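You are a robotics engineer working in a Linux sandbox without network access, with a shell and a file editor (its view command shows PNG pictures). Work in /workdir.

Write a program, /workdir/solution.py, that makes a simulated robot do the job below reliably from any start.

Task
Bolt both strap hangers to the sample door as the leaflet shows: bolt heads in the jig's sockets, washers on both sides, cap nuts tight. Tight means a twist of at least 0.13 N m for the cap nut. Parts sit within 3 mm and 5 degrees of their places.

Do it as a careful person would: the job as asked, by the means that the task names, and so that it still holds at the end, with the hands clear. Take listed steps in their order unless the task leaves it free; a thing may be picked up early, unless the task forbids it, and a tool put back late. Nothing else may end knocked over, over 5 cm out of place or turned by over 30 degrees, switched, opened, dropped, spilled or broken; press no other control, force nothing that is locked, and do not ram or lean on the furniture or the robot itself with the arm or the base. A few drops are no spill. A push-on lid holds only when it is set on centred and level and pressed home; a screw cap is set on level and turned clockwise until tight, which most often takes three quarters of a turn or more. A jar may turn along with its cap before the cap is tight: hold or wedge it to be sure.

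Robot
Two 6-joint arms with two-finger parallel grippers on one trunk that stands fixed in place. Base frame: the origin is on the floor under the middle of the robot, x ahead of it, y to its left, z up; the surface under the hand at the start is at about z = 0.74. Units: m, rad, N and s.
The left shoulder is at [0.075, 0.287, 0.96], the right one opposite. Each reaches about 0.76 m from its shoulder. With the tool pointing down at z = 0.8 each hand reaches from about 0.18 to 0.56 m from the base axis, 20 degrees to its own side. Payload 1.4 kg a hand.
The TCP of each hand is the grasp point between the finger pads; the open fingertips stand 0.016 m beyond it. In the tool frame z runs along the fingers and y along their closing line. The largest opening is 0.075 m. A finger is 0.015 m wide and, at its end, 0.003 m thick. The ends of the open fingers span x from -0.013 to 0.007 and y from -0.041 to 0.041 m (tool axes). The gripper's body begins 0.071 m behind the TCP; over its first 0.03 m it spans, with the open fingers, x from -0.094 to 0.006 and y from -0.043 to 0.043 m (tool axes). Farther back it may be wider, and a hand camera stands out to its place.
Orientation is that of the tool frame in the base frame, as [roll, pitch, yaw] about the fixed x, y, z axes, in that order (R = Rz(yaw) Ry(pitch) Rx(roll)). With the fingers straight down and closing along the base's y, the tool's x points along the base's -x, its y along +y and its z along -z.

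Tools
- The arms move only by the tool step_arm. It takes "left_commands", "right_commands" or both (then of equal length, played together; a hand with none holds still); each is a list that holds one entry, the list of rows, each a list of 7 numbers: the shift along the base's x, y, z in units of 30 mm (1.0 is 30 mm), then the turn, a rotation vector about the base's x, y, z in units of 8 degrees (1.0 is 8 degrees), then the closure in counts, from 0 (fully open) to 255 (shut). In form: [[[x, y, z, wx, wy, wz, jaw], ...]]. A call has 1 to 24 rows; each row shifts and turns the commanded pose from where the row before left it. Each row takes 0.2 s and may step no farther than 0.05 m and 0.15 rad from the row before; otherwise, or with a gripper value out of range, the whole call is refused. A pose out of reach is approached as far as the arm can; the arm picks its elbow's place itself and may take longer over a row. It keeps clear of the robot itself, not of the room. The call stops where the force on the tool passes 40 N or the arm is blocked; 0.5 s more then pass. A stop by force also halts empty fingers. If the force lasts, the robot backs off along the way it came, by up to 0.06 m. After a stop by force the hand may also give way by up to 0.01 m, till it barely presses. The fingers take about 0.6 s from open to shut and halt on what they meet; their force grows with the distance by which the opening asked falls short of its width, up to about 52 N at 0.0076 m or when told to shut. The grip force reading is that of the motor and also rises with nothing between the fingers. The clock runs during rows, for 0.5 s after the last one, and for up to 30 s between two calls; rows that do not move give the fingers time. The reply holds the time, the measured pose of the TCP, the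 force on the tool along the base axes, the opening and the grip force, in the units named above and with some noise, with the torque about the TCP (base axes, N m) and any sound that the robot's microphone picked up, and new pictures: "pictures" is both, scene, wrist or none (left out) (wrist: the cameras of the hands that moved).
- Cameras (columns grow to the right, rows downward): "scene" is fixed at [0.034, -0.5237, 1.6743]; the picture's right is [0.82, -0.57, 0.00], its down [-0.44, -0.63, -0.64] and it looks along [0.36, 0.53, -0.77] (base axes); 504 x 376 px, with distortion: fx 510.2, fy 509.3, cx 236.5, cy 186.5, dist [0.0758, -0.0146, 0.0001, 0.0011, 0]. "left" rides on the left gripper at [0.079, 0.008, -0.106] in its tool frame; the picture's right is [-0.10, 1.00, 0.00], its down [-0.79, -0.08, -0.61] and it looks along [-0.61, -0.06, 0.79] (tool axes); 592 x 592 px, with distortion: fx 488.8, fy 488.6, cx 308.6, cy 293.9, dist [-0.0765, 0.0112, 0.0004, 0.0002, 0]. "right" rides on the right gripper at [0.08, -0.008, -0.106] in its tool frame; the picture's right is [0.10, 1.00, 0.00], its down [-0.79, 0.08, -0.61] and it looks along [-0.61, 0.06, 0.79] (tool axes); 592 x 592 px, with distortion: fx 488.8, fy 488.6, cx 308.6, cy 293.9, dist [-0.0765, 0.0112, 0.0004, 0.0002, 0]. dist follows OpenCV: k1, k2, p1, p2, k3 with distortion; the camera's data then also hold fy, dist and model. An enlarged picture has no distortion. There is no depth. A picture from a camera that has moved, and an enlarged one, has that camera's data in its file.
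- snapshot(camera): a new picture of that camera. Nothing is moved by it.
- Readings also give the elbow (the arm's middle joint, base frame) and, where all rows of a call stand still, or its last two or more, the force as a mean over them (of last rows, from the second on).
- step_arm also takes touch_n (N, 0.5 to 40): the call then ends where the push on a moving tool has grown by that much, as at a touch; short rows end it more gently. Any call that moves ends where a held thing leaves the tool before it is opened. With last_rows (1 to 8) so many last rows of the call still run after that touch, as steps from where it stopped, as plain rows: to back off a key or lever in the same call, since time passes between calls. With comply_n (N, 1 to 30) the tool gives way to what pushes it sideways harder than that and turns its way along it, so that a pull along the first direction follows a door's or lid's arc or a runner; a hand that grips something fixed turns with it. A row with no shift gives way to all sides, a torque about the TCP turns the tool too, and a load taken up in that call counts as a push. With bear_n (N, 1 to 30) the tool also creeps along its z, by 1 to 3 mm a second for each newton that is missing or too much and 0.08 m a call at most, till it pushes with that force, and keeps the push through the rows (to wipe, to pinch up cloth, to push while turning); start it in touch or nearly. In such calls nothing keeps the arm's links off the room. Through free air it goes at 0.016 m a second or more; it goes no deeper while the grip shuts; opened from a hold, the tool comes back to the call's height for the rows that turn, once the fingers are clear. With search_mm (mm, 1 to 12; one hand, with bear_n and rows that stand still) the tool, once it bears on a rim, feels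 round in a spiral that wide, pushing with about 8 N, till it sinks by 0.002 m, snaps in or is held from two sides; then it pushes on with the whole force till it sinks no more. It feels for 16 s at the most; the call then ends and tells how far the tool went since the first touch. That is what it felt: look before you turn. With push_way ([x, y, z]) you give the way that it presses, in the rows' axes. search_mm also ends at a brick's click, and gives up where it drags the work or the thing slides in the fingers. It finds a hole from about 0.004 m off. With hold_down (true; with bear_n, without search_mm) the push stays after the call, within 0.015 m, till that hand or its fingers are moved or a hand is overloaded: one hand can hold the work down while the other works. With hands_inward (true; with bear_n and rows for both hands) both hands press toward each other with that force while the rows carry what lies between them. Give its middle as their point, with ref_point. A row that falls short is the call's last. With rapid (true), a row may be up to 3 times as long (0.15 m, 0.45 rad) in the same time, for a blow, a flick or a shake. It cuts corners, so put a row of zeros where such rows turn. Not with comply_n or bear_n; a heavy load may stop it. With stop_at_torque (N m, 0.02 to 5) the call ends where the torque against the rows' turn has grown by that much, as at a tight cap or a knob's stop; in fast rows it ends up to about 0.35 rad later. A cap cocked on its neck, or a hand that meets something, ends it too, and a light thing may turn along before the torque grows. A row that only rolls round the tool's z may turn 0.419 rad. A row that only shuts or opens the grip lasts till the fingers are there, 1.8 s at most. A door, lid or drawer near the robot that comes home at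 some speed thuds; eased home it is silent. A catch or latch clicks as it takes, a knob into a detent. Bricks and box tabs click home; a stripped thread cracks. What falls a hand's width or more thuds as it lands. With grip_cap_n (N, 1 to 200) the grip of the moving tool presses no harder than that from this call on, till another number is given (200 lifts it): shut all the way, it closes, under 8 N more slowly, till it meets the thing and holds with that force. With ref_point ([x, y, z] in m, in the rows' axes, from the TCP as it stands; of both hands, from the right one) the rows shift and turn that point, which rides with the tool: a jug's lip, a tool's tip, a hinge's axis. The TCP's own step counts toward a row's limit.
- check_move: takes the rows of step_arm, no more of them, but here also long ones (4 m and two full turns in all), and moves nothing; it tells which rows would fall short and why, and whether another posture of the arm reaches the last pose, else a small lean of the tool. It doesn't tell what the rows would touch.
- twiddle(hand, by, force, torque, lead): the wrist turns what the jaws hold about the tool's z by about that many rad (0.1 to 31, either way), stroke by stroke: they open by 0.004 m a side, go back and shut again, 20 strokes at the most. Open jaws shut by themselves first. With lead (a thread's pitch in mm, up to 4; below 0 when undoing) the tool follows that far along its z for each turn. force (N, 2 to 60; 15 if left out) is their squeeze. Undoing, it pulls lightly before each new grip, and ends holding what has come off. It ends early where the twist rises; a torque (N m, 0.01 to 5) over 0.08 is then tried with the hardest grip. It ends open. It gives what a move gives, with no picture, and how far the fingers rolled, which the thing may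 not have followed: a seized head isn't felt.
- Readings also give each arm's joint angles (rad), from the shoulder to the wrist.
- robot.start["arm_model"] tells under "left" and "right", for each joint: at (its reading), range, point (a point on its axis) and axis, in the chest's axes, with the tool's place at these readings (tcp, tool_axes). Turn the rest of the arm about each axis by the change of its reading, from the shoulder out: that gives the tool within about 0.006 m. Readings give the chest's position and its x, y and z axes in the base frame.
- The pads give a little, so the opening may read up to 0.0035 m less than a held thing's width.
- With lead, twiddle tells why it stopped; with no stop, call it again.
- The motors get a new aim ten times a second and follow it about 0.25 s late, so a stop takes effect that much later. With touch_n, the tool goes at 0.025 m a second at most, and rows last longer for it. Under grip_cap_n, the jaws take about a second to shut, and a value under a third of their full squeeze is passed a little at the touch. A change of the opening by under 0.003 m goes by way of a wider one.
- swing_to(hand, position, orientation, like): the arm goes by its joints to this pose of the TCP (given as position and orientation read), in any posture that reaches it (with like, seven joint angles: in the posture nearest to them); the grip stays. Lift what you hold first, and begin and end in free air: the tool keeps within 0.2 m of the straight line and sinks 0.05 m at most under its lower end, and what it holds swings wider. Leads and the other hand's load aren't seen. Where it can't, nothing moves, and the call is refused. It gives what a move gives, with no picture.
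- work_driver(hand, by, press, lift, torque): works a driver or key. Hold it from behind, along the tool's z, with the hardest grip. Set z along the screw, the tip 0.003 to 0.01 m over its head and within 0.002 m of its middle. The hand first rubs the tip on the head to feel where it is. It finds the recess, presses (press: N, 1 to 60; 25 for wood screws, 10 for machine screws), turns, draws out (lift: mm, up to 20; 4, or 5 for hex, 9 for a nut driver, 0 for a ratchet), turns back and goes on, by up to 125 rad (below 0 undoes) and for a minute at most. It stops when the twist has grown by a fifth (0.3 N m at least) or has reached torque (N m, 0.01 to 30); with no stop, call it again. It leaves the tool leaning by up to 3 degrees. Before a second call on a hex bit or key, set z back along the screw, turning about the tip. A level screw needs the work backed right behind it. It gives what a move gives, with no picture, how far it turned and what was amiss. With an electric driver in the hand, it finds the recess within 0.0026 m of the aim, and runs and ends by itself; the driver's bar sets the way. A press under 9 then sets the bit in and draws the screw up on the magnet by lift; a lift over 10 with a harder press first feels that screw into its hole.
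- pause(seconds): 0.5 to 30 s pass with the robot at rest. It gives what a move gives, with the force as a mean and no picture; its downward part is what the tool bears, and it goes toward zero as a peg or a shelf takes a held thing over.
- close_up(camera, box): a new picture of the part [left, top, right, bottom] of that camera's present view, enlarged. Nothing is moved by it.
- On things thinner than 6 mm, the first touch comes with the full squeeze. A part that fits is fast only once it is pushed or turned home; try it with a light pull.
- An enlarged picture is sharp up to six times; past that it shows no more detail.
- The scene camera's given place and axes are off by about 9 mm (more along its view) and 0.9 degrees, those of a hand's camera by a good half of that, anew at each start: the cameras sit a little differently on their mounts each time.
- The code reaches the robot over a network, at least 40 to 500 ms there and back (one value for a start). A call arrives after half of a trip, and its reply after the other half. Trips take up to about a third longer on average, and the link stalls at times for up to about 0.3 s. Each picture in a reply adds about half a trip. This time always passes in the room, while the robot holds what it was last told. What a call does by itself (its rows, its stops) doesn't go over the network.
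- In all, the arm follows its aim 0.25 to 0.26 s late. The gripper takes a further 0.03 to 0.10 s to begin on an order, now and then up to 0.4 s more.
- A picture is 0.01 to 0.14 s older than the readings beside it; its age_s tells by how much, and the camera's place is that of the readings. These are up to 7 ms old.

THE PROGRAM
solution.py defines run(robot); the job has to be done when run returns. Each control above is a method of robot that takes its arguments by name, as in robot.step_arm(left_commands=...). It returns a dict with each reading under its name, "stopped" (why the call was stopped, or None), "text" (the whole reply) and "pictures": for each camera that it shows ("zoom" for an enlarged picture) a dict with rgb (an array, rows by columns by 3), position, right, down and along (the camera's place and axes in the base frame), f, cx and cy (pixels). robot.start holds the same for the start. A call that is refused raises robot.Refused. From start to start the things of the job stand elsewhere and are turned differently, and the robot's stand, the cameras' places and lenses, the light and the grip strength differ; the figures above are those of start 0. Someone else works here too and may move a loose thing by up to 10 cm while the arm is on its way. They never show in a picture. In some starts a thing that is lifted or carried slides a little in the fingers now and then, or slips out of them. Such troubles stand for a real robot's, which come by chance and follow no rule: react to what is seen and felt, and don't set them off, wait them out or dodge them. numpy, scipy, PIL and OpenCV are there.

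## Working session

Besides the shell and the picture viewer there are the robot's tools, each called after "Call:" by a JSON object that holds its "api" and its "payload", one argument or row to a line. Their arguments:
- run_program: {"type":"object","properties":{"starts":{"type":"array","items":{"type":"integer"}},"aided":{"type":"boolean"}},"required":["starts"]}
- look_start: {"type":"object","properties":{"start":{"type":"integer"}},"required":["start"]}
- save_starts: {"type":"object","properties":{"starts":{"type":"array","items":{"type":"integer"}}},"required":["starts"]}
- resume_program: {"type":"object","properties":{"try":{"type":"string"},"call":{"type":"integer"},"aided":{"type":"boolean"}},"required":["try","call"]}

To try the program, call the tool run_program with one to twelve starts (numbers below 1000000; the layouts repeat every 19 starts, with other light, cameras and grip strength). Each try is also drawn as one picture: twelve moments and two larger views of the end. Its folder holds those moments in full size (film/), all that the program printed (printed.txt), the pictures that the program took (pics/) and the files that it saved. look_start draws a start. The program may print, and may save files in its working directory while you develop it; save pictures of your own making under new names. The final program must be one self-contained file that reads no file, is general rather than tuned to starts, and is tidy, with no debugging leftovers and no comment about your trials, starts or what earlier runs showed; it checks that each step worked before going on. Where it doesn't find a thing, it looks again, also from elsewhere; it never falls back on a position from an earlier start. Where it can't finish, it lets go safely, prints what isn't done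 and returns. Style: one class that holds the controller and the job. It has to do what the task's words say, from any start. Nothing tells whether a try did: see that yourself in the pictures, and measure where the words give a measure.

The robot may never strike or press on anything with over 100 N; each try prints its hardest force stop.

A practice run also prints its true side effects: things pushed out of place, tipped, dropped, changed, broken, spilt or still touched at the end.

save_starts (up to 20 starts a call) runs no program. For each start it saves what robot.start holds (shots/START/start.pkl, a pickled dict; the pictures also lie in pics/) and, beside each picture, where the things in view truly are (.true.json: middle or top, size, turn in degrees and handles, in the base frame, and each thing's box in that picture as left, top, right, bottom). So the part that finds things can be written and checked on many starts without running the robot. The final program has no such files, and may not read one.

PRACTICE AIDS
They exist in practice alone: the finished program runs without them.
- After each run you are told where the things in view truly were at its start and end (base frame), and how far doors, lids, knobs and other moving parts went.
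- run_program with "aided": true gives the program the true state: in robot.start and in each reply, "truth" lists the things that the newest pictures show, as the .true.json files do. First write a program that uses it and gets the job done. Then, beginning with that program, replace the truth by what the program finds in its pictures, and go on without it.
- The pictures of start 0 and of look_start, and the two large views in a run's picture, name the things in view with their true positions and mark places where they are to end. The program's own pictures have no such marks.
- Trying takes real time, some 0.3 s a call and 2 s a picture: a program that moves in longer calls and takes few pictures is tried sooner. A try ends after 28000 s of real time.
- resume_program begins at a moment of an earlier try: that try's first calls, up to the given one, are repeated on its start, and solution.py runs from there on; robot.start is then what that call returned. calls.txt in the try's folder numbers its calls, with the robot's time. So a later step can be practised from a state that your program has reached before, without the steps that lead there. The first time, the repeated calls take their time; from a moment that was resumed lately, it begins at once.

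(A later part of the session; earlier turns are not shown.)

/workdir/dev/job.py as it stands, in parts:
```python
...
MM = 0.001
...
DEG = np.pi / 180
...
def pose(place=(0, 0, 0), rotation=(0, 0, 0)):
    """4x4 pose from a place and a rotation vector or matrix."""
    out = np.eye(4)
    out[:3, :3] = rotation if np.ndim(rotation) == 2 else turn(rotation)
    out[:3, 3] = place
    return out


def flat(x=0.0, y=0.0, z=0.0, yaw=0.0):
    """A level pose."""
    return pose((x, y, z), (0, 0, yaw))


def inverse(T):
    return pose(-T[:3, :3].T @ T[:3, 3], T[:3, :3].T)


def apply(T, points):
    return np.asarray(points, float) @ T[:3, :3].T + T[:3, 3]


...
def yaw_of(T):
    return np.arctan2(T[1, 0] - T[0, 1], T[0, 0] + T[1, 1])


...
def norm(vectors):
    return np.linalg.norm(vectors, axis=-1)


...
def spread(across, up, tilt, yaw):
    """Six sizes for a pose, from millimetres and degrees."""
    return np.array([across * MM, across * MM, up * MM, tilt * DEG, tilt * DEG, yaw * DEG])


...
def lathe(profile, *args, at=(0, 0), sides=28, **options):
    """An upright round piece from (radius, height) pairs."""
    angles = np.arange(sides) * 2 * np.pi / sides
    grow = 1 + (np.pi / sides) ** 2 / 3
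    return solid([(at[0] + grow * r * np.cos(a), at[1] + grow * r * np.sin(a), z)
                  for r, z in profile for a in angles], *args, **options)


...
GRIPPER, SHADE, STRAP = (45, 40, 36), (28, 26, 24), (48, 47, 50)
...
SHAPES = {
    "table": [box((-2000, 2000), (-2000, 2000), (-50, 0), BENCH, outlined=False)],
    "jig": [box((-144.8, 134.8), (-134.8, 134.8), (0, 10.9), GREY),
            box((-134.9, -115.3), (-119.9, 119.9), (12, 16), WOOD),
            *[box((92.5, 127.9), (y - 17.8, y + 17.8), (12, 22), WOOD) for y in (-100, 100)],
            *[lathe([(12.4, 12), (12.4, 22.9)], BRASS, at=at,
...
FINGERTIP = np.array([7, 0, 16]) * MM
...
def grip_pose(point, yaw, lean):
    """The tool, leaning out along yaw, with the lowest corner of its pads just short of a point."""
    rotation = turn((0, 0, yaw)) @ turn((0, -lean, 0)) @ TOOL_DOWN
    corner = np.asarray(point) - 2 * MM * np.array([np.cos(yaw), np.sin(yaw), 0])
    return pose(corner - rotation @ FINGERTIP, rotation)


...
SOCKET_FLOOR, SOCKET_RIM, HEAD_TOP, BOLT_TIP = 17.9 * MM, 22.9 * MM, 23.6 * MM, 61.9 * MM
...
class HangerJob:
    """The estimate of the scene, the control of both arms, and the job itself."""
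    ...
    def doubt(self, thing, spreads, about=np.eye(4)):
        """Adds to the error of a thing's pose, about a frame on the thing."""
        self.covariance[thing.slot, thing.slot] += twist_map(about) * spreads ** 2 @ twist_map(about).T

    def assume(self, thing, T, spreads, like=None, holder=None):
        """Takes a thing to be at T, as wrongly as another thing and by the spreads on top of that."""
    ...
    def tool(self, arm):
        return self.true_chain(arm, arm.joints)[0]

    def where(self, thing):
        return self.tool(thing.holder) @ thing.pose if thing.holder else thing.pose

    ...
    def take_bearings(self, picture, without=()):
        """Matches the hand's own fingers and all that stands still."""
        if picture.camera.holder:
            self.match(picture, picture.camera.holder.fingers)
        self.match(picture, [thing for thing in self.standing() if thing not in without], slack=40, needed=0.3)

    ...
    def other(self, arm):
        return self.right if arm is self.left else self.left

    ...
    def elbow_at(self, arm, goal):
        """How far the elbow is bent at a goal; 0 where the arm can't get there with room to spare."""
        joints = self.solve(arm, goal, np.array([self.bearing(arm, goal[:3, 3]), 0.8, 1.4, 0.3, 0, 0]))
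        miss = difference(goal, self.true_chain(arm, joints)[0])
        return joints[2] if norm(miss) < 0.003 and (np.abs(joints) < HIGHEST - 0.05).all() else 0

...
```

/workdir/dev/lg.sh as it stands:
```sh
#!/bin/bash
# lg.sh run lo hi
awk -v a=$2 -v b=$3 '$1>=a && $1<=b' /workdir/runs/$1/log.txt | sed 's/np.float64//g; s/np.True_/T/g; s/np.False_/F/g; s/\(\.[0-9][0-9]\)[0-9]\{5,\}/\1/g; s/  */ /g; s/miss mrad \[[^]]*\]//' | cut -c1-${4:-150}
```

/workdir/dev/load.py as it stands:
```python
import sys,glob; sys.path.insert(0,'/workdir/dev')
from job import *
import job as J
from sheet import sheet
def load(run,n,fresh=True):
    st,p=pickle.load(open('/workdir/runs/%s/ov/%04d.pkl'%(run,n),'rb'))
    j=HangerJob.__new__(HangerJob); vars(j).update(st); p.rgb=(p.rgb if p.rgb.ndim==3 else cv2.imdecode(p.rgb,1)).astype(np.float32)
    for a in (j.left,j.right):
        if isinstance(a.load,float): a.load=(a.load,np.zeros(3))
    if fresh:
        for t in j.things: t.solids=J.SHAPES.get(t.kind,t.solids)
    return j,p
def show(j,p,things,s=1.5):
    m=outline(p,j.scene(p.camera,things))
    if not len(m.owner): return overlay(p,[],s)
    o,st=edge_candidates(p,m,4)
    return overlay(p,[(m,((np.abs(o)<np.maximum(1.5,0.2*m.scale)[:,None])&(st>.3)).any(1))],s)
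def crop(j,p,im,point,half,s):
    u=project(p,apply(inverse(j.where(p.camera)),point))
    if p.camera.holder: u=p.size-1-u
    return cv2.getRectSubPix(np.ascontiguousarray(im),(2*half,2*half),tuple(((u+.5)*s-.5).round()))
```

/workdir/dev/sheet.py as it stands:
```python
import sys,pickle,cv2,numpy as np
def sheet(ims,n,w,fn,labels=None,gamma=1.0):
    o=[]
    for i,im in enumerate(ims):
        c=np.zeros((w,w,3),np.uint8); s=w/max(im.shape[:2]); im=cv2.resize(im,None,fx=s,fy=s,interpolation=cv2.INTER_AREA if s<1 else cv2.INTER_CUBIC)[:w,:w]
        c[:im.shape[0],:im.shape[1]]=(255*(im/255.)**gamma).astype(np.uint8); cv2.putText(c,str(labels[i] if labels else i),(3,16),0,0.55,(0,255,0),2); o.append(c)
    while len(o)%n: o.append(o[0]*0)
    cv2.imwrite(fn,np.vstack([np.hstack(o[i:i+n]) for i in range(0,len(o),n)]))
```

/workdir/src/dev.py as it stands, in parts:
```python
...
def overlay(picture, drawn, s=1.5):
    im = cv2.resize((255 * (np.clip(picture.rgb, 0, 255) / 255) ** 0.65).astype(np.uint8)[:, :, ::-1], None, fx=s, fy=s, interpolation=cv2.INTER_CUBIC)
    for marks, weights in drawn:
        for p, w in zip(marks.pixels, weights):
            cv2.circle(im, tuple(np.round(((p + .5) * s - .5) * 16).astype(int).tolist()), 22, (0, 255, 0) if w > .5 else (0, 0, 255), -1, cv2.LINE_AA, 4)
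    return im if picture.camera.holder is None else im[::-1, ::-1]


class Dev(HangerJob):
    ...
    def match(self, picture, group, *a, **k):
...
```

```bash
cd /workdir && for s in 38 39 40 41 42 43 49 50; do echo == $s; awk '/room/{r=$0} /RESULT hanger/{print r; print}' runs/017_start$s/log.txt | sed 's/  */ /g; s/np.float64//; s/\(\.[0-9][0-9]\)[0-9]\{5,\}/\1/g' | cut -c1-120; done; python - <<'P'
import sys; sys.path.insert(0,'dev')
from load import *
for s in (38,39,40,41,42,43,49,50):
    st=pickle.load(open('runs/017_start%d/ck_step2.pkl'%s,'rb')); j=HangerJob.__new__(HangerJob); vars(j).update(st)
    out=[]
    for arm,y in ((j.right,-.1),(j.left,.1)):
        for x in (45,62):
            T=j.jig.pose@flat(0,y,BOLT_TIP)
            out.append('%s%d:'%(arm.name[0],x)+' '.join('%.2f'%j.elbow_at(arm,grip_pose(apply(T,(x*MM,0,-4*MM)),yaw_of(T),l*DEG)) for l in (30,36,42,48)))
    print(s,(j.jig.pose[:2,3]/MM).round(),round(yaw_of(j.jig.pose)/DEG,1),' | '.join(out))
P
```

```text
== 38
321 483s room -0.74 [-0.66 0.07 3.31 0.54 1.62 -0.06]
372 573s RESULT hanger [(78.57), False] [-0.69 -2.35 -0.12 0. -0.12 0.16]
472 710s room 3.84 [ 0.63 0.52 6.48 -0.19 1.17 -0.06]
477 716s RESULT hanger [(29.32), np.True_] [-0.4 0.36 0.38 0.02 -0.26 -0.13]
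534 811s room 3.45 [ 0.98 -0.75 5.45 -0.1 0.89 -0.19]
539 817s RESULT hanger [(36.01), np.True_] [-0.52 -0.27 0.27 0.01 -0.24 -0.27]
== 39
311 447s room -1.07 [-0.51 0.13 3.66 0.99 1.42 0.01]
359 534s RESULT hanger [(79.11), False] [ 0.42 -1.57 -0.11 0. -0.12 1.03]
450 656s room 4.11 [ 1.38 0.86 6.27 -0.28 0.95 -0.25]
455 663s RESULT hanger [(30.76), np.True_] [ 0.05 0.19 0.22 0.05 -0.18 -0.43]
514 760s room 1.60 [-0.35 0.43 4.37 0.56 1.19 -0.11]
519 766s RESULT hanger [(41.93), np.True_] [-0.82 0.84 0.35 -0. -0.25 0.04]
== 40
320 497s room -1.81 [-0.22 0.05 6.44 1.69 2.52 0.04]
375 597s RESULT hanger [(79.24), False] [-0.78 -0.98 -0.1 0.03 -0.16 0.72]
425 674s room 2.94 [ 0.82 0.72 3.74 1.17 -0.53 -0.15]
430 681s RESULT hanger [(38.67), np.True_] [-0.22 0.51 0.39 0.1 -0.18 0.19]
501 798s room 2.19 [0.85 0.05 5.65 1.16 1.42 0.23]
506 806s RESULT hanger [(39.27), np.True_] [ 0.06 0.05 0.57 0.21 -0.18 0.23]
== 41
316 529s room -0.89 [-0.47 0. 3.32 0.91 1.23 0.03]
362 623s RESULT hanger [(83.08), False] [ 0.92 -1.03 -0.09 0.09 -0.13 1.19]
404 695s room 3.65 [-0.12 -0.13 4.02 0.14 0.14 -0.13]
409 703s RESULT hanger [(27.96), np.True_] [-0.76 -0.47 0.36 0.03 -0.23 -0.19]
479 840s room 4.09 [ 0.92 -0.55 5.38 -0.23 0.55 -0.06]
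484 847s RESULT hanger [(34.56), np.True_] [-0.65 -0.92 0.33 -0. -0.21 0. ]
== 42
312 548s room 0.91 [-1.4 0.58 6.2 1.18 1.48 0.12]
359 643s RESULT hanger [(85.28), False] [-1.04 -0.25 -0.09 0.07 -0.15 0.66]
414 729s room 4.49 [ 1.52 0.84 5.01 -0.17 0.21 -0.22]
419 737s RESULT hanger [(30.34), np.True_] [ 0.06 0.29 0.34 0.02 -0.22 -0.09]
502 898s room 1.68 [ 0.53 -0.22 3.59 -0.16 0.85 -0.01]
507 905s RESULT hanger [(39.45), np.True_] [-0.11 -0.11 0.35 -0. -0.25 -0.08]
== 43
311 443s room -0.91 [-0.49 -0.07 3.23 0.73 1.42 0.06]
357 524s RESULT hanger [(83.56), False] [ 1.11 -1.63 -0.07 0.06 -0.04 1.5 ]
446 640s room 4.42 [ 1.25 0.32 6.07 0.35 0.71 -0.15]
451 647s RESULT hanger [(26.94), np.True_] [-0.32 0.11 0.53 0. -0.27 -0.06]
== 49
342 605s room -1.23 [-0.36 0.53 2.1 -0.35 1.44 -0. ]
393 710s RESULT hanger [(77.07), False] [-1.9 -2.06 -0.1 0.03 -0.05 0.75]
425 772s room 1.47 [-0.37 -0.26 8.04 -0.49 2.92 0.02]
430 780s RESULT hanger [(21.66), np.True_] [-0.79 -0.27 0.41 -0.23 -0.17 0.2 ]
497 905s room 1.27 [ 1.34 1.33 4.99 -1.87 1.47 -0.27]
502 913s RESULT hanger [(36.46), np.True_] [ 0.38 0.77 0.55 0. -0.2 -0.01]
== 50
325 576s room -0.90 [-0.46 0. 3.72 1.05 1.29 0.14]
375 680s RESULT hanger [(76.25), False] [ 0.21 -0.01 -0.09 0.06 -0.03 0.79]
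432 776s room 3.66 [ 0.2 0.33 4.68 0.62 -0.97 -0.09]
437 784s RESULT hanger [(30.78), np.True_] [-0.44 0.29 0.33 -0. -0.26 0.07]
494 898s room 3.25 [ 0.28 -0.15 4.59 0.36 0.56 0.08]
499 906s RESULT hanger [(38.14), np.True_] [-0.88 0.21 0.28 0.12 -0.19 0.17]
38 [566.  56.] -0.3 r45:0.00 0.85 1.10 1.29 | r62:0.00 0.61 0.95 1.17 | l45:1.00 1.23 1.42 1.58 | l62:0.81 1.09 1.30 1.47
39 [559.  56.] -0.1 r45:0.45 0.88 1.12 1.30 | r62:0.00 0.67 0.98 1.19 | l45:1.08 1.30 1.48 1.63 | l62:0.91 1.17 1.37 1.53
40 [562.  51.] -0.2 r45:0.64 0.97 1.19 1.36 | r62:0.00 0.79 1.06 1.25 | l45:1.07 1.29 1.47 1.62 | l62:0.89 1.16 1.36 1.52
41 [564.  57.] -0.1 r45:0.00 0.86 1.11 1.30 | r62:0.00 0.64 0.97 1.18 | l45:1.10 1.32 1.49 1.64 | l62:0.94 1.19 1.38 1.54
42 [555.  52.] -0.6 r45:0.75 1.04 1.24 1.41 | r62:0.00 0.88 1.12 1.31 | l45:1.12 1.33 1.51 1.66 | l62:0.96 1.20 1.40 1.56
43 [556.  60.] 0.3 r45:0.00 0.85 1.10 1.28 | r62:0.00 0.61 0.95 1.17 | l45:1.15 1.36 1.53 1.68 | l62:1.00 1.24 1.42 1.58
49 [571.  52.] -0.6 r45:0.00 0.83 1.08 1.27 | r62:0.00 0.58 0.93 1.15 | l45:0.98 1.22 1.41 1.57 | l62:0.77 1.08 1.29 1.46
50 [565.  50.] -0.5 r45:0.48 0.90 1.13 1.31 | r62:0.00 0.69 0.99 1.20 | l45:1.01 1.24 1.43 1.59 | l62:0.81 1.10 1.31 1.48
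```

```bash
cd /workdir && grep -l "left the tool" runs/*/log.txt runs/*/printed.txt runs/*/calls.txt 2>/dev/null | head -20; for f in $(grep -l "left the tool" runs/*/log.txt); do echo == $f; grep -n -B4 "left the tool" $f | head -7 | cut -c1-170; done 2>/dev/null | head -70
```

```text
runs/013_start12/log.txt
runs/015_start0/log.txt
runs/015_start3/log.txt
runs/016_start1/log.txt
runs/016_start23/log.txt
runs/017_start38/log.txt
runs/017_start41/log.txt
runs/017_start42/log.txt
runs/013_start12/printed.txt
runs/015_start0/printed.txt
runs/015_start3/printed.txt
runs/017_start38/printed.txt
runs/017_start41/printed.txt
runs/017_start42/printed.txt
== runs/013_start12/log.txt
75-  File "solution.py", line 1379, in play
76-    reply = super().play(arm, aims, openings, steps, **options)
77-  File "solution.py", line 890, in play
78-    raise RuntimeError(f"the {arm.name} arm was stopped: {reply['stopped']}")
79:RuntimeError: the left arm was stopped: stopped in row 4 (left hand): the held thing left the tool; the commanded pose is now the measured one
== runs/015_start0/log.txt
467-  File "solution.py", line 1419, in play
468-    reply = super().play(arm, aims, openings, steps, **options)
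469-  File "solution.py", line 900, in play
470-    raise RuntimeError(f"the {arm.name} arm was stopped: {reply['stopped']}")
471:RuntimeError: the left arm was stopped: stopped in row 11 (left hand): the held thing left the tool; the commanded pose is now the measured one
== runs/015_start3/log.txt
117-  File "solution.py", line 1419, in play
118-    reply = super().play(arm, aims, openings, steps, **options)
119-  File "solution.py", line 900, in play
120-    raise RuntimeError(f"the {arm.name} arm was stopped: {reply['stopped']}")
121:RuntimeError: the left arm was stopped: stopped in row 17 (left hand): the held thing left the tool; the commanded pose is now the measured one
== runs/016_start1/log.txt
391-273 431s  lower 6.7 got 5.7
392-273 431s  trim 0 [-1.8  0.1 -0.9 -0.1  0.   0.3] -> [-1.8  0.1 -0.9 -0.1  0.   0.3]
393-274 433s   set_jaws [-1.7 -0.2 -0.3 -0.3  0.5 -1.5] gap 13.8 grip 51.2
394-275 433s   pic 275 left f489 finger:0.91 table:0.76 door:0.67[0.,0.3,0.5]
395:276 433s SETBACK the left arm was stopped: stopped in row 7 (left hand): the held thing left the tool; the commanded pose is now the measured one
== runs/016_start23/log.txt
74-51 83s   pic 51 right f1130 finger:0.85 table:0.74 bolt:0.64[-0.,,0.2,0.5]
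75-52 85s   move right 7 miss mrad [-0.41  7.24  2.85  2.04 -1.08 -0.65] mm [-2.3  -0.29 -4.66]
76-53 85s  in hand [16.68  0.19 43.09] tilt 1.1
77-53 85s   pic 53 right f1436 finger:0.86 table:0.74 bolt:0.86[,0.,-0.1,0.2] bolt:0.84[-0.,-0.1,0.1] bolt:0.85[,0.,-0.1,0.,] bolt:0.85[,0.,-0.1,-0.,] bolt:0.85[,0.,-0.1,
78:54 85s SETBACK the right arm was stopped: stopped in row 18 (right hand): the held thing left the tool; the commanded pose is now the measured one
== runs/017_start38/log.txt
1769-1273 2428s   move left 12 miss mrad [  -7.2    12.32  -32.6     5.43 -260.84 -902.38] mm [ 6.34 -0.12  2.35] stopped in row 4 (left hand): the torque grew by the amo
1770-1273 2428s STROKE 34 -7.4 34.1 [-0.03, -0.08, -0.15] [-1.5, 0.4, 2.3] gap 16.8 stopped in row 4 (left hand): the torque grew by the amount asked; the commanded pose 
1771-1274 2429s   move left 12 miss mrad [  -6.99  -16.95   26.3   -57.6  -248.45 -844.8 ] mm [ 7.19 -0.01  1.97] stopped in row 4 (left hand): the torque grew by the amo
1772-1274 2429s STROKE 35 -3.5 34.1 [0.05, -0.07, -0.11] [-2.0, 0.7, -0.1] gap 16.8 stopped in row 4 (left hand): the torque grew by the amount asked; the commanded pose 
1773:1275 2432s   move left 12 miss mrad [  -3.57  -16.91   24.2   -93.62 -156.17 -544.14] mm [13.02 -2.57  3.4 ] stopped in row 6 (left hand): the held thing left the to
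1774:1275 2432s STROKE 36 -18.0 34.4 [0.0, 0.09, -0.07] [-0.1, -0.2, 0.1] gap 13.2 stopped in row 6 (left hand): the held thing left the tool; the commanded pose is now t
--
== runs/017_start41/log.txt
1251-923 1731s   pic 923 right f799 
1252-924 1733s   set_jaws [-0.9 -0.4  0.1  0.4 -3.1 -5.7] gap 17.2 grip 29.5
1253-925 1735s   move right 5 miss mrad [ -1.52  -1.82  -9.99 -11.33 -17.02 -54.97] mm [5.3  1.99 5.66]
1254-925 1735s TIGHT 3 turned 0.2 lag [ 2.  2. 10. 11. 17. 55.] wrench [-6.38 -1.63 -1.16  0.63 -1.45 -0.63] [-0.28, -0.03, 0.2] gap 17.2 30.1 None
1255:926 1736s   move right 5 miss mrad [ -4.82  -2.86 -10.18 -33.75 -17.   -25.26] mm [10.12  3.62  8.69] stopped in row 5 (right hand): the held thing left the tool; th
1256:926 1736s TIGHT 6 turned -4.5 lag [ 5.  3. 10. 34. 17. 25.] wrench [-5.24 -1.08 -0.65  0.23 -1.   -0.37] [0.08, 0.02, -0.01] gap 16.0 0.1 stopped in row 5 (right han
--
== runs/017_start42/log.txt
599-431 766s   pulse [0.  0.  0.  8.5 3.2 3.3] -> [-0.5 -0.8 -2.5 16.5 -1.1  1.8]
600-431 766s  trim 3 [-2.1  1.6 -3.3  0.2 -0.2  0.1] -> [-1.4 -0.5 -0.2  0.  -1.7 -0.5]
601-432 768s   set_jaws [ 0.3 -1.6 -9.8  4.4  2.4 -1.4] gap 4.6 grip 53.5
602-433 768s   pic 433 left f489 
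603:435 768s TEXT follow 29 [ 204.82 -369.58 1029.7  -463.59  679.24  310.86] clock: 771.6 | left_position: [0.7664, 0.404, 0.8424] | left_orientation: [-1.766, -0.054, -
604:435 768s SETBACK the left arm was stopped: stopped in row 10 (left hand): the held thing left the tool; the commanded pose is now the measured one
--
```

```bash
cd /workdir && dev/lg.sh 016_start23 53 90 150 | head -40; grep -i -E "bolt" runs/016_start23/printed.txt | cut -c1-400 | head; echo; grep -B12 -m1 FAILED runs/015_start3/log.txt | cut -c1-140; cat runs/015_start3/printed.txt | cut -c1-600 | tail -5
```

```text
53 85s in hand [16.68 0.19 43.09] tilt 1.1
53 85s pic 53 right f1436 finger:0.86 table:0.74 bolt:0.86[,0.,-0.1,0.2] bolt:0.84[-0.,-0.1,0.1] bolt:0.85[,0.,-0.1,0.,] bolt:0.85[,0.,-0.1,-0.,] bolt
54 85s SETBACK the right arm was stopped: stopped in row 18 (right hand): the held thing left the tool; the commanded pose is now the measured one
55 93s move left 4  mm [-0.29 0.04 0.21]
56 93s swing left [-0.92 -0.09 -0.56 -0.78 5.37 0.81] None
57 96s move right 5  mm [0.31 0.42 0.82]
58 96s swing right [-0.71 -0.21 -1.29 -2.8 1.33 1.91] None
59 99s move right 9  mm [ 0.1 0.96 -0.28]
60 99s PICK right bolt [530.78 -39.28 740.76] [29, 24]
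60 99s pic 60 right f489 finger:0.86 table:0.84 bolt:0.91(no) bolt:0.90[,0.3,-3.8,-5.3] bolt:0.90(no) bolt:0.91(no) bolt:0.00(no) bolt:0.00(no)
61 105s move right 12  mm [0.51 0.16 0.16]
62 105s pic 62 right f668 finger:0.78 table:0.81 bolt:0.61[,0.4,,4.5,-11.9]
63 107s move right 4  mm [-3.63 -1.98 -7.64]
64 107s pic 64 right f1146 finger:0.76 table:0.68 bolt:0.63[-0.1,1.6,-0.8]
65 109s pulse [ 0. -16.2 0. -1.8 7.7 0. ] -> [ 1.1 -7.7 1.5 -7.1 4.4 1. ]
66 111s pulse [ 0. -9.2 0. 3.2 5.4 0. ] -> [ 0.1 -0.3 -1.5 1.9 5.3 0.1]
67 112s pulse [ 0. -8.2 0. 2.9 0. 0. ] -> [ 1.6 0.5 -1.3 5.7 3. -0.2]
68 113s pulse [ 0. -8.1 0. -1.2 -2.6 0. ] -> [ 0.1 -2.6 1.2 -2. -3.1 -0. ]
68 113s trim 4 [ 3.4 0.5 8.3 0.7 -0.9 -0.1] -> [ 0.8 0.8 3.1 0.8 -0.1 0.1]
69 113s trim 0 [0.2 0.3 2.7 0.9 0.1 0.1] -> [0.2 0.3 2.7 0.9 0.1 0.1]
69 113s pic 69 right f1137 finger:0.75 table:0.67 bolt:0.60[-0.,-0.1,-0.2]
70 115s lower [-1.5 3.2 1.6 -1.2 -2.4 1. ] gap 25.3 grip 0.1
71 117s lower [-0.3 7. -1. -0.6 -0.7 -0.1] gap 25.3 grip 0.1
71 117s lower 4.3 got 5.3
71 117s trim 0 [-0.5 -0.6 1. 0.6 0.2 0. ] -> [-0.5 -0.6 1. 0.6 0.2 0. ]
72 119s set_jaws [-0.1 -0. 0. 0. -0. -0.1] gap 8.2 grip 32.5
73 119s pic 73 right f1128 finger:0.64 table:0.72 bolt:0.50[-0.2,0.4,1.,]
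74 121s move right 7  mm [-1.65 -0.85 -4.87]
75 121s in hand [10.18 0.43 32.88] tilt 3.5
75 121s pic 75 right f1441 finger:0.80 table:0.81 bolt:0.53[-0.6,8.,-5.2] bolt:0.69[-0.7,8.,-4.9] bolt:0.77[-0.7,8.1,-5.5] bolt:0.80[-0.6,8.1,-5.5] bo
76 124s move right 4  mm [ 1.36 -0.24 0.66]
77 124s pic 77 right f489 finger:0.85 table:0.84 bolt:0.87[-0.1,0.3,-1.2]
78 126s move right 4  mm [-1.26 -1.17 -3.57]
79 126s pic 79 right f1093 finger:0.74 table:0.78 bolt:0.86[-0.,0.,-1.]
80 128s pulse [ 0. -3.9 0. -6.8 -6.1 0. ] -> [ 0.7 -0.1 0.7 -10.2 -5.9 0.5]
81 129s pulse [ 0. -4.1 0. 2.4 0. -4.8] -> [-2.1 -0.4 0.8 -0.3 -1.4 -4.7]
82 130s pulse [ 0. -4. 0. 2. 0. -4.4] -> [-0.1 -0.2 0.3 2.1 0.4 -4.6]
82 130s trim 3 [ 1.6 2.4 2.2 1.1 -1.2 0.3] -> [ 0.7 0.4 1.9 0.7 -1. -0.4]
83 130s pic 83 right f1088 finger:0.79 table:0.79 bolt:0.86[-0.,,0.,-0.4]
84 132s pulse [ 0. -3.3 0. -2. 0. 11.3] -> [-0.1 -1.1 0.5 -0.2 1. 7.5]

61 105s   pic 61 left f489 finger:0.00(no) table:0.73 door:0.58[-0.1,0.1,-0.6]
62 107s   pulse [ 0.  -5.9  0.  -5.5 -4.1  4.7] -> [-1.9 -1.7 -0.  -6.2 -7.4  4.8]
62 107s  trim 1 [ 2.1  1.3  2.9  0.3 -0.6 -0.1] -> [ 0.6 -0.3  1.8 -0.2 -0.2 -0.2]
63 107s  trim 0 [ 0.7 -0.1  1.8 -0.2 -0.2 -0.3] -> [ 0.7 -0.1  1.8 -0.2 -0.2 -0.3]
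63 107s   pic 63 left f489 finger:0.00(no) table:0.76 door:0.61[-0.,,0.1,-0.,]
64 109s   lower [-0.9 14.5  0.3  0.6 -2.  -1.4] gap 28.1 grip 0.1
64 109s  lower 5.2 got 6.4
64 109s  trim 0 [ 0.4 -0.5  1.2 -0.3 -0.2 -0.3] -> [ 0.4 -0.5  1.2 -0.3 -0.2 -0.3]
65 111s   set_jaws [-1.  -0.   0.1 -0.  -0.3 -0.7] gap 13.8 grip 57.2
66 111s   pic 66 left f489 finger:0.00(no) table:0.84 door:0.68[-0.1,0.2,-0.1]
67 114s   move left 7 miss mrad [-0.19  5.89 -8.52 -0.98  1.3   0.79] mm [ 2.46  0.2  -0.05]
67 114s  in hand [21.39 -0.26 54.22] tilt 0.2
69 114s FAILED Traceback (most recent call last):
ped in row 17 (left hand): the held thing left the tool; the commanded pose is now the measured one

calls 69 clock 114.0 real 127 cpu 18
```

```bash
cd /workdir && dev/lg.sh 016_start1 275 300 150 | head -40; grep -B6 -m1 FAILED runs/015_start0/log.txt | cut -c1-140;  grep -B6 -m1 FAILED runs/013_start12/log.txt | cut -c1-140; ls runs/016_start23/film runs/015_start3/film
```

```text
275 433s pic 275 left f489 finger:0.91 table:0.76 door:0.67[0.,0.3,0.5]
276 433s SETBACK the left arm was stopped: stopped in row 7 (left hand): the held thing left the tool; the commanded pose is now the measured one
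277 437s move left 4  mm [1.12 0. 1.75]
278 437s swing left [-0.17 0.05 0.54 -0.82 -0.03 0.54] None
279 440s move right 4  mm [ 0.8 0.25 -0.8 ]
280 440s swing right [ 0.35 0.21 -1.4 0.6 2.33 0.3 ] None
281 443s move left 9  mm [-0.13 0.77 -0.69]
282 443s PICK left door [403.03 352.42 740.83] [-13, 24]
282 443s pic 282 left f489 finger:0.81 table:0.80 door:0.73[1.3,2.1,1.1] door:0.73[-5.5,14.,14.2] door:0.31(no) door:0.40(no) door:0.11(no)
283 449s move left 10  mm [-1.86 0.29 -1.77]
284 449s pic 284 left f489 finger:0.87 table:0.74 door:0.74[-0.,-0.1,0.8]
285 451s move left 4  mm [-3.06 -0.45 -2.3 ]
286 451s pic 286 left f489 finger:0.89 table:0.76 door:0.56[-0.,-0.2,-0.2]
287 453s pulse [ 0. 0. 0. -8. 0. 0.] -> [-0.4 -0. 0. -8.2 -0.2 0.7]
287 453s trim 1 [ 2.2 0.3 1.1 0.2 -0.5 -0.1] -> [ 0.3 -0.1 0.7 0.1 -0. -0. ]
288 453s trim 0 [ 0.2 -0.1 0.6 0.1 0. -0.1] -> [ 0.2 -0.1 0.6 0.1 0. -0.1]
288 453s pic 288 left f489 finger:0.89 table:0.76 door:0.59[,0.1,0.,-0.1]
289 455s lower [ 0.5 20.3 0.2 -0.3 -0.2 -0.2] gap 28.6 grip 0.1
289 455s lower 6.4 got 6.7
289 455s trim 0 [-0.4 -0.3 0.3 0.1 0.1 -0.1] -> [-0.4 -0.3 0.3 0.1 0.1 -0.1]
290 458s set_jaws [-0.4 -0.5 -0.5 1.3 -0. -0.3] gap 13.8 grip 51.1
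291 458s pic 291 left f489 finger:0.91 table:0.75 door:0.74[0.,0.1,0.4]
292 460s move left 7  mm [ 1.79 -0.32 -0.44]
292 460s in hand [22.82 0.08 55.19] tilt 0.4
294 467s move left 26  mm [ 0.47 -0.03 2.47]
295 467s pic 295 left f489 finger:0.91 table:0.00(no) door:0.78[-0.,-0.1,-0.1]
296 471s move right 16  mm [-0.75 -1.09 -0.6 ]
297 471s pic 297 right f489 finger:0.55 table:0.88 door:0.68[,0.5,-0.6,0.4]
298 471s pic 298 scene f1209 table:0.56 door:0.56[0.8,0.2,0.2]
299 474s move left 4  mm [ 0.56 0.3 -0.59]
300 474s pic 300 left f489 finger:0.86 table:0.00(no) door:0.62[0.,0.1,0.,]
307 455s  lower 6.4 got 5.1
307 455s  trim 0 [-0.6  0.1 -1.3 -0.2  0.5 -0.3] -> [-0.6  0.1 -1.3 -0.2  0.5 -0.3]
308 457s   set_jaws [ 1.5 -0.1  0.   0.1  1.   1. ] gap 13.7 grip 51.8
309 457s   pic 309 left f489 finger:0.88 table:0.83 door:0.73[-0.2,0.1,-0.3]
310 459s   move left 7 miss mrad [ 0.63 -5.68 -5.7  16.65  0.78 -0.75] mm [-0.95 -0.1   2.32]
310 459s  in hand [26.42 -0.26 54.92] tilt 0.2
312 459s FAILED Traceback (most recent call last):
42 80s   pulse [ 0.   0.   0.   9.8 -4.7 -2. ] -> [-1.2  0.1  0.2  9.5 -4.9 -2.7]
42 80s  trim 4 [ 3.6 -4.1  4.9  0.1 -1.  -0.4] -> [ 1.2  1.2 -0.  -0.1  0.1  0.1]
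43 83s   move left 7 miss mrad [ 2.2  -6.81  6.53 -2.4   0.12  6.57] mm [-0.5   1.39  2.11]
44 83s  trim 0 [-0.2  3.  -1.3 -0.1 -0.   0.2] -> [-0.2  3.  -1.3 -0.1 -0.   0.2]
44 83s   pic 44 left f489 finger:0.87 table:0.63 hanger:0.74[-0.2,0.2,-0.3]
45 85s   set_jaws [ 0.7 -0.4 -1.   4.   0.2  2. ] gap 13.9 grip 0.2
46 85s FAILED Traceback (most recent call last):
runs/015_start3/film:
00_0s.png
01_16s.png
02_23s.png
03_33s.png
04_45s.png
05_59s.png
06_68s.png
07_80s.png
08_91s.png
09_103s.png
10_109s.png
11_118s.png

runs/016_start23/film:
00_0s.png
01_55s.png
02_105s.png
03_173s.png
04_277s.png
05_427s.png
06_585s.png
07_760s.png
08_936s.png
09_1153s.png
10_1420s.png
11_1687s.png
```

```bash
cd /workdir && python - <<'P'
import cv2,glob,numpy as np
ims=[cv2.imread(sorted(glob.glob('runs/015_start%d/film/*.png'%s))[-1]) for s in (0,3)]
print(ims[0].shape)
cv2.imwrite('tmp/a.png',np.hstack([cv2.resize(i,(700,int(700*i.shape[0]/i.shape[1]))) for i in ims]))
P
```

```text
(400, 640, 3)
```

View /workdir/tmp/a.png

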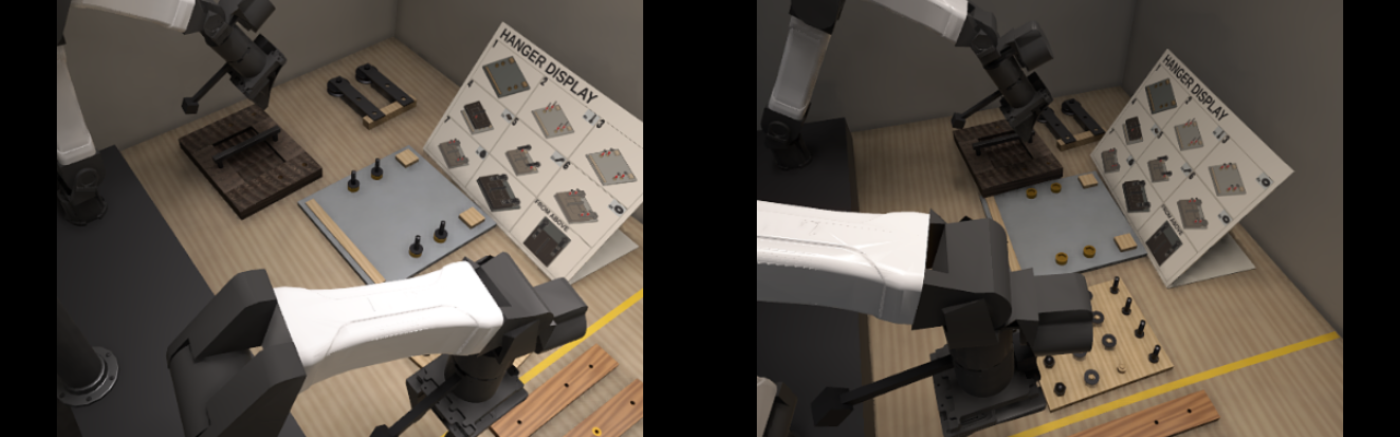

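```bash
cd /workdir && cat > dev/tw.py <<'P'
import sys; sys.path.insert(0,'dev')
from load import *
def cases():
    for s in (38,39,40,41,42,43,49,50):
        L=open('runs/017_start%d/log.txt'%s).read().split('\n')
        after=False
        for l in L:
            if 'CHECKPOINT step3' in l: after=True
            if after and 'RESULT washer' in l:
                n=int(l.split()[0])
                try:
                    j,p=load('017_start%d'%s,n-1); j2,p2=load('017_start%d'%s,n)
                except Exception: continue
                yield s,n
def washer_of(j,p):
    a=j.other(j.watcher); tip=apply(j.tool(a),FINGERTIP)
    return min((t for t in j.things if t.kind=='washer' and t.pose is not None),key=lambda t:norm(t.pose[:3,3]-tip))
if __name__=='__main__':
  ims=[];lab=[]
  for s,n in cases():
    out=[]
    for k in (n-1,n):
        for col in (26,38,48,70):
            j,p=load('017_start%d'%s,k); w=washer_of(j,p)
            w.solids=[lathe([(12.44, 0), (12.44, 2.5)], (col,col-1,col+2), holes=[lathe([(5.26, 0), (5.26, 2.5)])])]
            j.take_bearings(p,[w]); p.weights=np.zeros(1); j.match(p,[w],needed=0.1)
            out.append('%.2f/%d'%(p.weights.mean(),len(p.weights)))
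        out.append('|')
        if s in (41,49,38):
            ims.append(crop(j,p,overlay(p,[],1),w.pose[:3,3],130,1)); lab.append('%d:%d'%(s,k))
    print(s,n,*out)
  sheet(ims,8,190,'tmp/a.png',lab)
P
python dev/tw.py
```

```text
38 566 0.21/39 0.80/61 0.79/61 0.53/96 | 0.51/30 0.77/50 0.76/51 0.57/71 |
38 599 0.22/47 0.79/99 0.78/99 0.64/143 | 0.46/31 0.79/44 0.75/44 0.51/73 |
38 661 0.42/39 0.78/62 0.76/62 0.55/96 | 0.64/58 0.82/86 0.83/84 0.71/104 |
38 726 0.50/46 0.80/60 0.79/60 0.58/106 | 0.65/57 0.85/77 0.83/77 0.76/103 |
39 555 0.22/41 0.84/70 0.83/70 0.60/101 | 0.56/31 0.82/74 0.81/74 0.65/87 |
39 582 0.55/84 0.80/99 0.79/99 0.57/134 | 0.70/63 0.86/78 0.85/79 0.73/107 |
39 631 0.47/42 0.84/60 0.85/60 0.61/102 | 0.62/61 0.71/55 0.75/73 0.67/106 |
39 684 0.55/54 0.78/58 0.76/59 0.48/105 | 0.46/47 0.82/78 0.82/78 0.74/106 |
40 541 0.26/41 0.80/58 0.81/58 0.79/99 | 0.49/29 0.84/73 0.81/75 0.66/88 |
40 576 0.27/42 0.83/90 0.82/90 0.66/125 | 0.51/30 0.82/47 0.81/48 0.61/72 |
40 668 0.18/43 0.79/57 0.77/59 0.58/94 | 0.45/28 0.73/49 0.70/50 0.57/70 |
40 705 0.30/39 0.87/91 0.89/90 0.74/125 | 0.66/59 0.83/72 0.83/74 0.73/86 |
41 522 0.25/41 0.84/61 0.83/61 0.70/99 | 0.40/29 0.81/75 0.81/75 0.67/83 |
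41 576 0.19/44 0.82/95 0.83/93 0.68/133 | 0.38/28 0.78/50 0.78/47 0.61/72 |
41 660 0.43/39 0.84/60 0.84/60 0.62/98 | 0.64/53 0.79/79 0.80/78 0.69/105 |
41 715 0.38/51 0.77/63 0.78/62 0.52/109 | 0.38/40 0.68/50 0.68/56 0.59/75 |
42 549 0.21/38 0.82/56 0.80/57 0.68/98 | 0.52/29 0.79/49 0.77/51 0.63/70 |
42 586 0.50/70 0.83/64 0.82/73 0.49/98 | 0.73/61 0.86/78 0.86/77 0.71/107 |
42 651 0.45/41 0.86/61 0.85/61 0.66/97 | 0.64/61 0.81/81 0.79/81 0.70/101 |
42 707 0.62/91 0.86/87 0.83/93 0.61/142 | 0.61/58 0.79/79 0.78/79 0.70/107 |
43 535 0.31/39 0.87/59 0.84/59 0.77/98 | 0.62/43 0.79/60 0.79/65 0.63/72 |
43 572 0.48/65 0.80/90 0.79/94 0.62/122 | 0.64/58 0.85/78 0.84/78 0.69/104 |
49 622 0.31/48 0.74/58 0.81/53 0.58/110 | 0.35/30 0.86/51 0.85/51 0.60/74 |
49 704 0.24/45 0.81/58 0.81/57 0.62/94 | 0.48/29 0.80/74 0.79/71 0.71/72 |
49 757 0.20/50 0.78/60 0.77/60 0.56/108 | 0.32/34 0.78/47 0.76/48 0.61/73 |
50 539 0.25/38 0.76/55 0.76/55 0.68/96 | 0.53/29 0.83/76 0.82/73 0.64/73 |
50 590 0.56/69 0.85/89 0.82/90 0.64/122 | 0.72/63 0.83/74 0.82/74 0.67/104 |
50 651 0.48/42 0.80/80 0.81/87 0.59/110 | 0.67/58 0.79/82 0.79/84 0.70/101 |
50 741 0.39/44 0.89/58 0.88/59 0.65/105 | 0.55/46 0.71/49 0.79/84 0.61/73 |
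```

View /workdir/tmp/a.png

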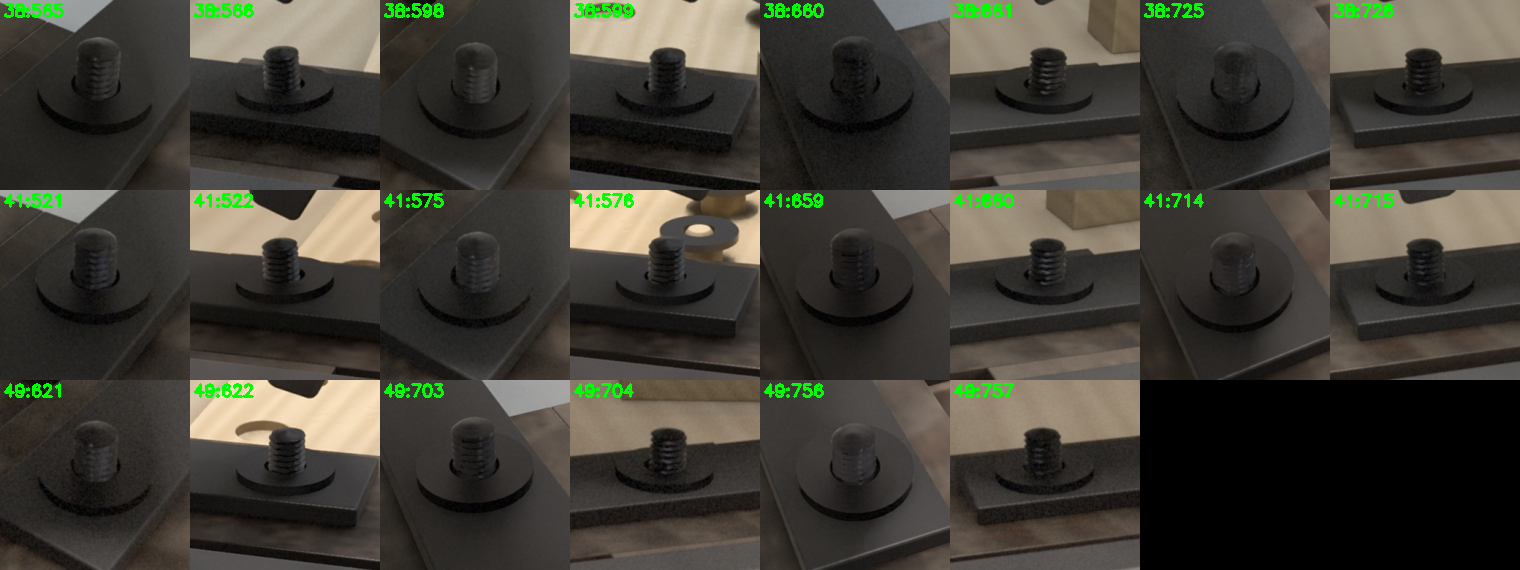

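```bash
cd /workdir && cat > dev/tc.py <<'P'
import sys,re; sys.path.insert(0,'dev')
from load import *
from collections import defaultdict
import copy
def recol(kind,col):
    out=[]
    for s in ORIG[kind]:
        s=copy.copy(s); s.colour=col; out.append(s)
    return out
ORIG={k:J.SHAPES[k] for k in ('washer','nut','bolt')}
B,S=(26,24,26),(46,45,48)
variants={'now':(B,B,B),'w':(S,B,B),'wn':(S,S,B),'wnb':(S,S,S)}
res=defaultdict(list)
rng=np.random.default_rng(0)
for s in (38,40,49,50):
    L=open('runs/017_start%d/log.txt'%s).read().split('\n'); step=0
    for l in L:
        if 'CHECKPOINT' in l: step+=1
        m=re.search(r'pic (\d+) (\w+) f\d+ .*? (washer|nut|bolt):',l)
        if not m or rng.random()>0.22 or l.count(m.group(3))>2: continue
        n,kind=int(m.group(1)),m.group(3)
        if s==38 and n>850: continue
        row=[]
        for name,cols in variants.items():
            for k,c in zip(('washer','nut','bolt'),cols): J.SHAPES[k]=recol(k,c)
            j,p=load('017_start%d'%s,n)
            arm=p.camera.holder
            if j.watcher is arm: arm=j.other(arm)
            tip=apply(j.tool(arm),FINGERTIP)
            w=min((t for t in j.things if t.kind==kind and t.pose is not None),key=lambda t:norm(j.where(t)[:3,3]-tip))
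            j.take_bearings(p,[w]); p.weights=np.zeros(1)
            if w.holder: j.doubt(w,spread(.3,.3,.2,.1))
            j.match(p,[w],needed=0.1)
            row.append((p.weights.mean(),len(p.weights),(inverse(j.where(p.camera))@j.where(w))[:3,3]/MM))
        res[kind,step,'held' if w.holder else 'board' if w.on_board is not None else 'free','watch' if j.watcher is p.camera.holder else 'own'].append(row)
for k,v in sorted(res.items()):
    print(*k,len(v),' | '.join('%.2f min%.2f n%d d%s'%(np.mean([r[i][0] for r in v]),np.min([r[i][0] for r in v]),np.mean([r[i][1] for r in v]),np.mean([r[i][2]-r[0][2] for r in v],0).round(1) if i else '') for i in range(4)))
P
time python dev/tc.py | sed 's/  */ /g'
```

```text
bolt 0 board own 9 0.73 min0.65 n128 d | 0.73 min0.65 n128 d[0. 0. 0.] | 0.73 min0.65 n128 d[0. 0. 0.] | 0.64 min0.60 n181 d[ 0. -0. 0.]
bolt 0 free own 9 0.81 min0.78 n131 d | 0.81 min0.78 n131 d[-0. -0. 0.] | 0.81 min0.78 n131 d[-0. -0. 0.] | 0.68 min0.63 n179 d[-0. 0. 0.1]
bolt 0 held own 31 0.85 min0.74 n91 d | 0.85 min0.74 n91 d[ 0. -0. -0.] | 0.85 min0.74 n91 d[ 0. -0. -0.] | 0.67 min0.56 n136 d[-0. 0. -0.]
nut 5 board own 6 0.84 min0.71 n88 d | 0.84 min0.71 n88 d[0. 0. 0.] | 0.68 min0.64 n140 d[-0. -0. 0.] | 0.68 min0.64 n140 d[-0. -0. 0.]
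nut 5 free own 22 0.80 min0.60 n53 d | 0.72 min0.51 n74 d[-0. -0. -0.] | 0.64 min0.43 n92 d[-0.1 -0.1 -0. ] | 0.64 min0.43 n91 d[-0.1 -0.2 0. ]
nut 5 free watch 21 0.81 min0.00 n24 d | 0.80 min0.37 n32 d[ 0. 0. -0.] | 0.72 min0.46 n47 d[ 0.1 -0. -0. ] | 0.72 min0.46 n47 d[ 0.1 -0. -0. ]
nut 5 held own 27 0.86 min0.71 n49 d | 0.86 min0.69 n51 d[0. 0. 0.] | 0.73 min0.52 n83 d[-0. -0. 0.1] | 0.72 min0.52 n87 d[-0. -0. 0.1]
nut 5 held watch 14 0.88 min0.78 n29 d | 0.88 min0.78 n29 d[0. 0. 0.] | 0.80 min0.67 n38 d[-0. -0. 0.] | 0.79 min0.62 n40 d[-0. -0.1 0.1]
nut 6 free watch 1 0.90 min0.90 n47 d | 0.90 min0.90 n58 d[-0. -0. 0.] | 0.72 min0.72 n90 d[ 0. -0. 0.] | 0.72 min0.72 n90 d[ 0. -0. 0.]
washer 1 board own 10 0.82 min0.75 n68 d | 0.76 min0.58 n126 d[ 0. -0. -0.] | 0.76 min0.58 n126 d[ 0. -0. -0.] | 0.76 min0.58 n126 d[ 0. -0. -0.]
washer 1 free own 6 0.80 min0.76 n104 d | 0.74 min0.58 n157 d[-0. 0. -0.1] | 0.74 min0.58 n157 d[-0. 0. -0.1] | 0.74 min0.56 n156 d[-0. -0. -0.1]
washer 1 held own 14 0.85 min0.70 n62 d | 0.63 min0.35 n120 d[ 0. -0. -0.1] | 0.63 min0.35 n120 d[ 0. -0. -0.] | 0.63 min0.34 n121 d[ 0. -0. -0.]
washer 4 board own 11 0.81 min0.73 n66 d | 0.78 min0.65 n125 d[ 0. -0.1 -0.1] | 0.78 min0.65 n124 d[ 0. -0.1 -0.1] | 0.78 min0.65 n124 d[ 0. -0.1 -0.1]
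washer 4 free own 10 0.62 min0.00 n80 d | 0.67 min0.00 n118 d[0.1 0.2 0.2] | 0.67 min0.00 n118 d[0.1 0.2 0.2] | 0.67 min0.00 n118 d[0.1 0.2 0.2]
washer 4 free watch 2 0.50 min0.49 n30 d | 0.79 min0.75 n62 d[-0. 0. 0.1] | 0.79 min0.75 n62 d[-0. 0. 0.1] | 0.79 min0.76 n62 d[-0. 0. 0.1]
washer 4 held own 19 0.80 min0.67 n70 d | 0.69 min0.31 n101 d[-0. 0. -0.] | 0.69 min0.31 n101 d[-0. 0. -0.] | 0.69 min0.31 n104 d[-0. 0. -0.]
washer 4 held watch 21 0.88 min0.74 n33 d | 0.70 min0.61 n45 d[ 0. 0. -0.] | 0.70 min0.61 n45 d[ 0. 0. -0.] | 0.69 min0.61 n46 d[ 0. 0. -0.]
washer 5 free watch 1 0.65 min0.65 n57 d | 0.83 min0.83 n76 d[-0.2 -0.1 0.1] | 0.83 min0.83 n76 d[-0.2 -0.1 0.1] | 0.84 min0.84 n76 d[-0.2 -0.1 0.1]
real	4m38.015s
user	8m37.740s
sys	0m10.106s
```

```bash
cd /workdir && cat > dev/fp.py <<'P'
import sys,re; sys.path.insert(0,'dev')
from load import *
from collections import defaultdict
SH=[lathe([(12.44, 0), (12.44, 2.5)], STRAP, holes=[lathe([(5.26, 0), (5.26, 2.5)])])]
off=defaultdict(list); sh=defaultdict(list); fp=defaultdict(list)
for s in (38,39,40,41,42,43,49,50):
    L=open('runs/017_start%d/log.txt'%s).read().split('\n'); step=0
    pics={int(m.group(1)):l for l in L for m in [re.search(r'pic (\d+) ',l)] if m}
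    for i,l in enumerate(L):
        if 'CHECKPOINT' in l: step+=1
        if 'FETCH' in l:
            n=int(l.split()[0]); ks=[k for k in sorted(pics) if k>n][:4]
            sh['fetch'].append(' '.join((re.findall(r'hanger:(\d\.\d\d)',pics[k]) or ['-'])[0] for k in ks))
        m=re.search(r'RESULT (\w+) .*\[([^\[]*)\]$',l)
        if not m: continue
        v=np.array(m.group(2).split(),float); kind=m.group(1); n=int(l.split()[0])
        off[kind,step].append((norm(v[:3]),norm(v[3:5]) if len(v)>3 else 0))
        for k in (n-2,n-1,n):
            if k in pics and all(q in pics for q in range(k,n+1)): sh[kind,step,k-n]+=[float(x) for x in re.findall(kind+r':(\d\.\d\d)',pics[k])[:1]]
        if kind=='bolt':
            j,p=load('017_start%d'%s,n); tip=apply(j.tool(p.camera.holder),FINGERTIP)
            b=min((t for t in j.things if t.kind=='bolt'),key=lambda t:norm(j.where(t)[:3,3]-tip))
            w=[t for t in j.things if t.kind=='washer'][0]
            j.assume(w,b.pose@flat(z=5.7*MM),spread(.7,.3,1,0),b)
            j.take_bearings(p,[w]); j.match(p,[w],needed=.01); fp['low washer'].append(p.weights.mean())
        if kind=='washer' and step==4:
            for k in (n-1,n):
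                j,p=load('017_start%d'%s,k); tip=apply(j.tool(j.other(j.watcher)),FINGERTIP)
                b=min((t for t in j.things if t.kind=='washer' and t.pose is not None),key=lambda t:norm(j.where(t)[:3,3]-tip))
                w=[t for t in j.things if t.kind=='nut'][0]
                j.assume(w,b.pose@flat(z=7*MM),spread(.7,2,1,10),b)
                j.take_bearings(p,[w]); p.weights=np.zeros(1); j.match(p,[w],needed=.01); fp['nut',k-n].append(p.weights.mean())
for k,v in off.items(): print(k,len(v),np.max(v,0))
for k,v in sh.items(): print(k,v if k=='fetch' else np.sort(v)[:8])
for k,v in fp.items(): print('FALSE',k,np.sort(v)[::-1][:12])
P
python dev/fp.py
```

```text
Traceback (most recent call last):
  File "/workdir/dev/fp.py", line 28, in <module>
    j,p=load('017_start%d'%s,k); tip=apply(j.tool(j.other(j.watcher)),FINGERTIP)
        ~~~~^^^^^^^^^^^^^^^^^^^
  File "/workdir/dev/load.py", line 6, in load
    st,p=pickle.load(open('/workdir/runs/%s/ov/%04d.pkl'%(run,n),'rb'))
                     ~~~~^^^^^^^^^^^^^^^^^^^^^^^^^^^^^^^^^^^^^^^^^^^^^
FileNotFoundError: [Errno 2] No such file or directory: '/workdir/runs/017_start38/ov/0620.pkl'
```

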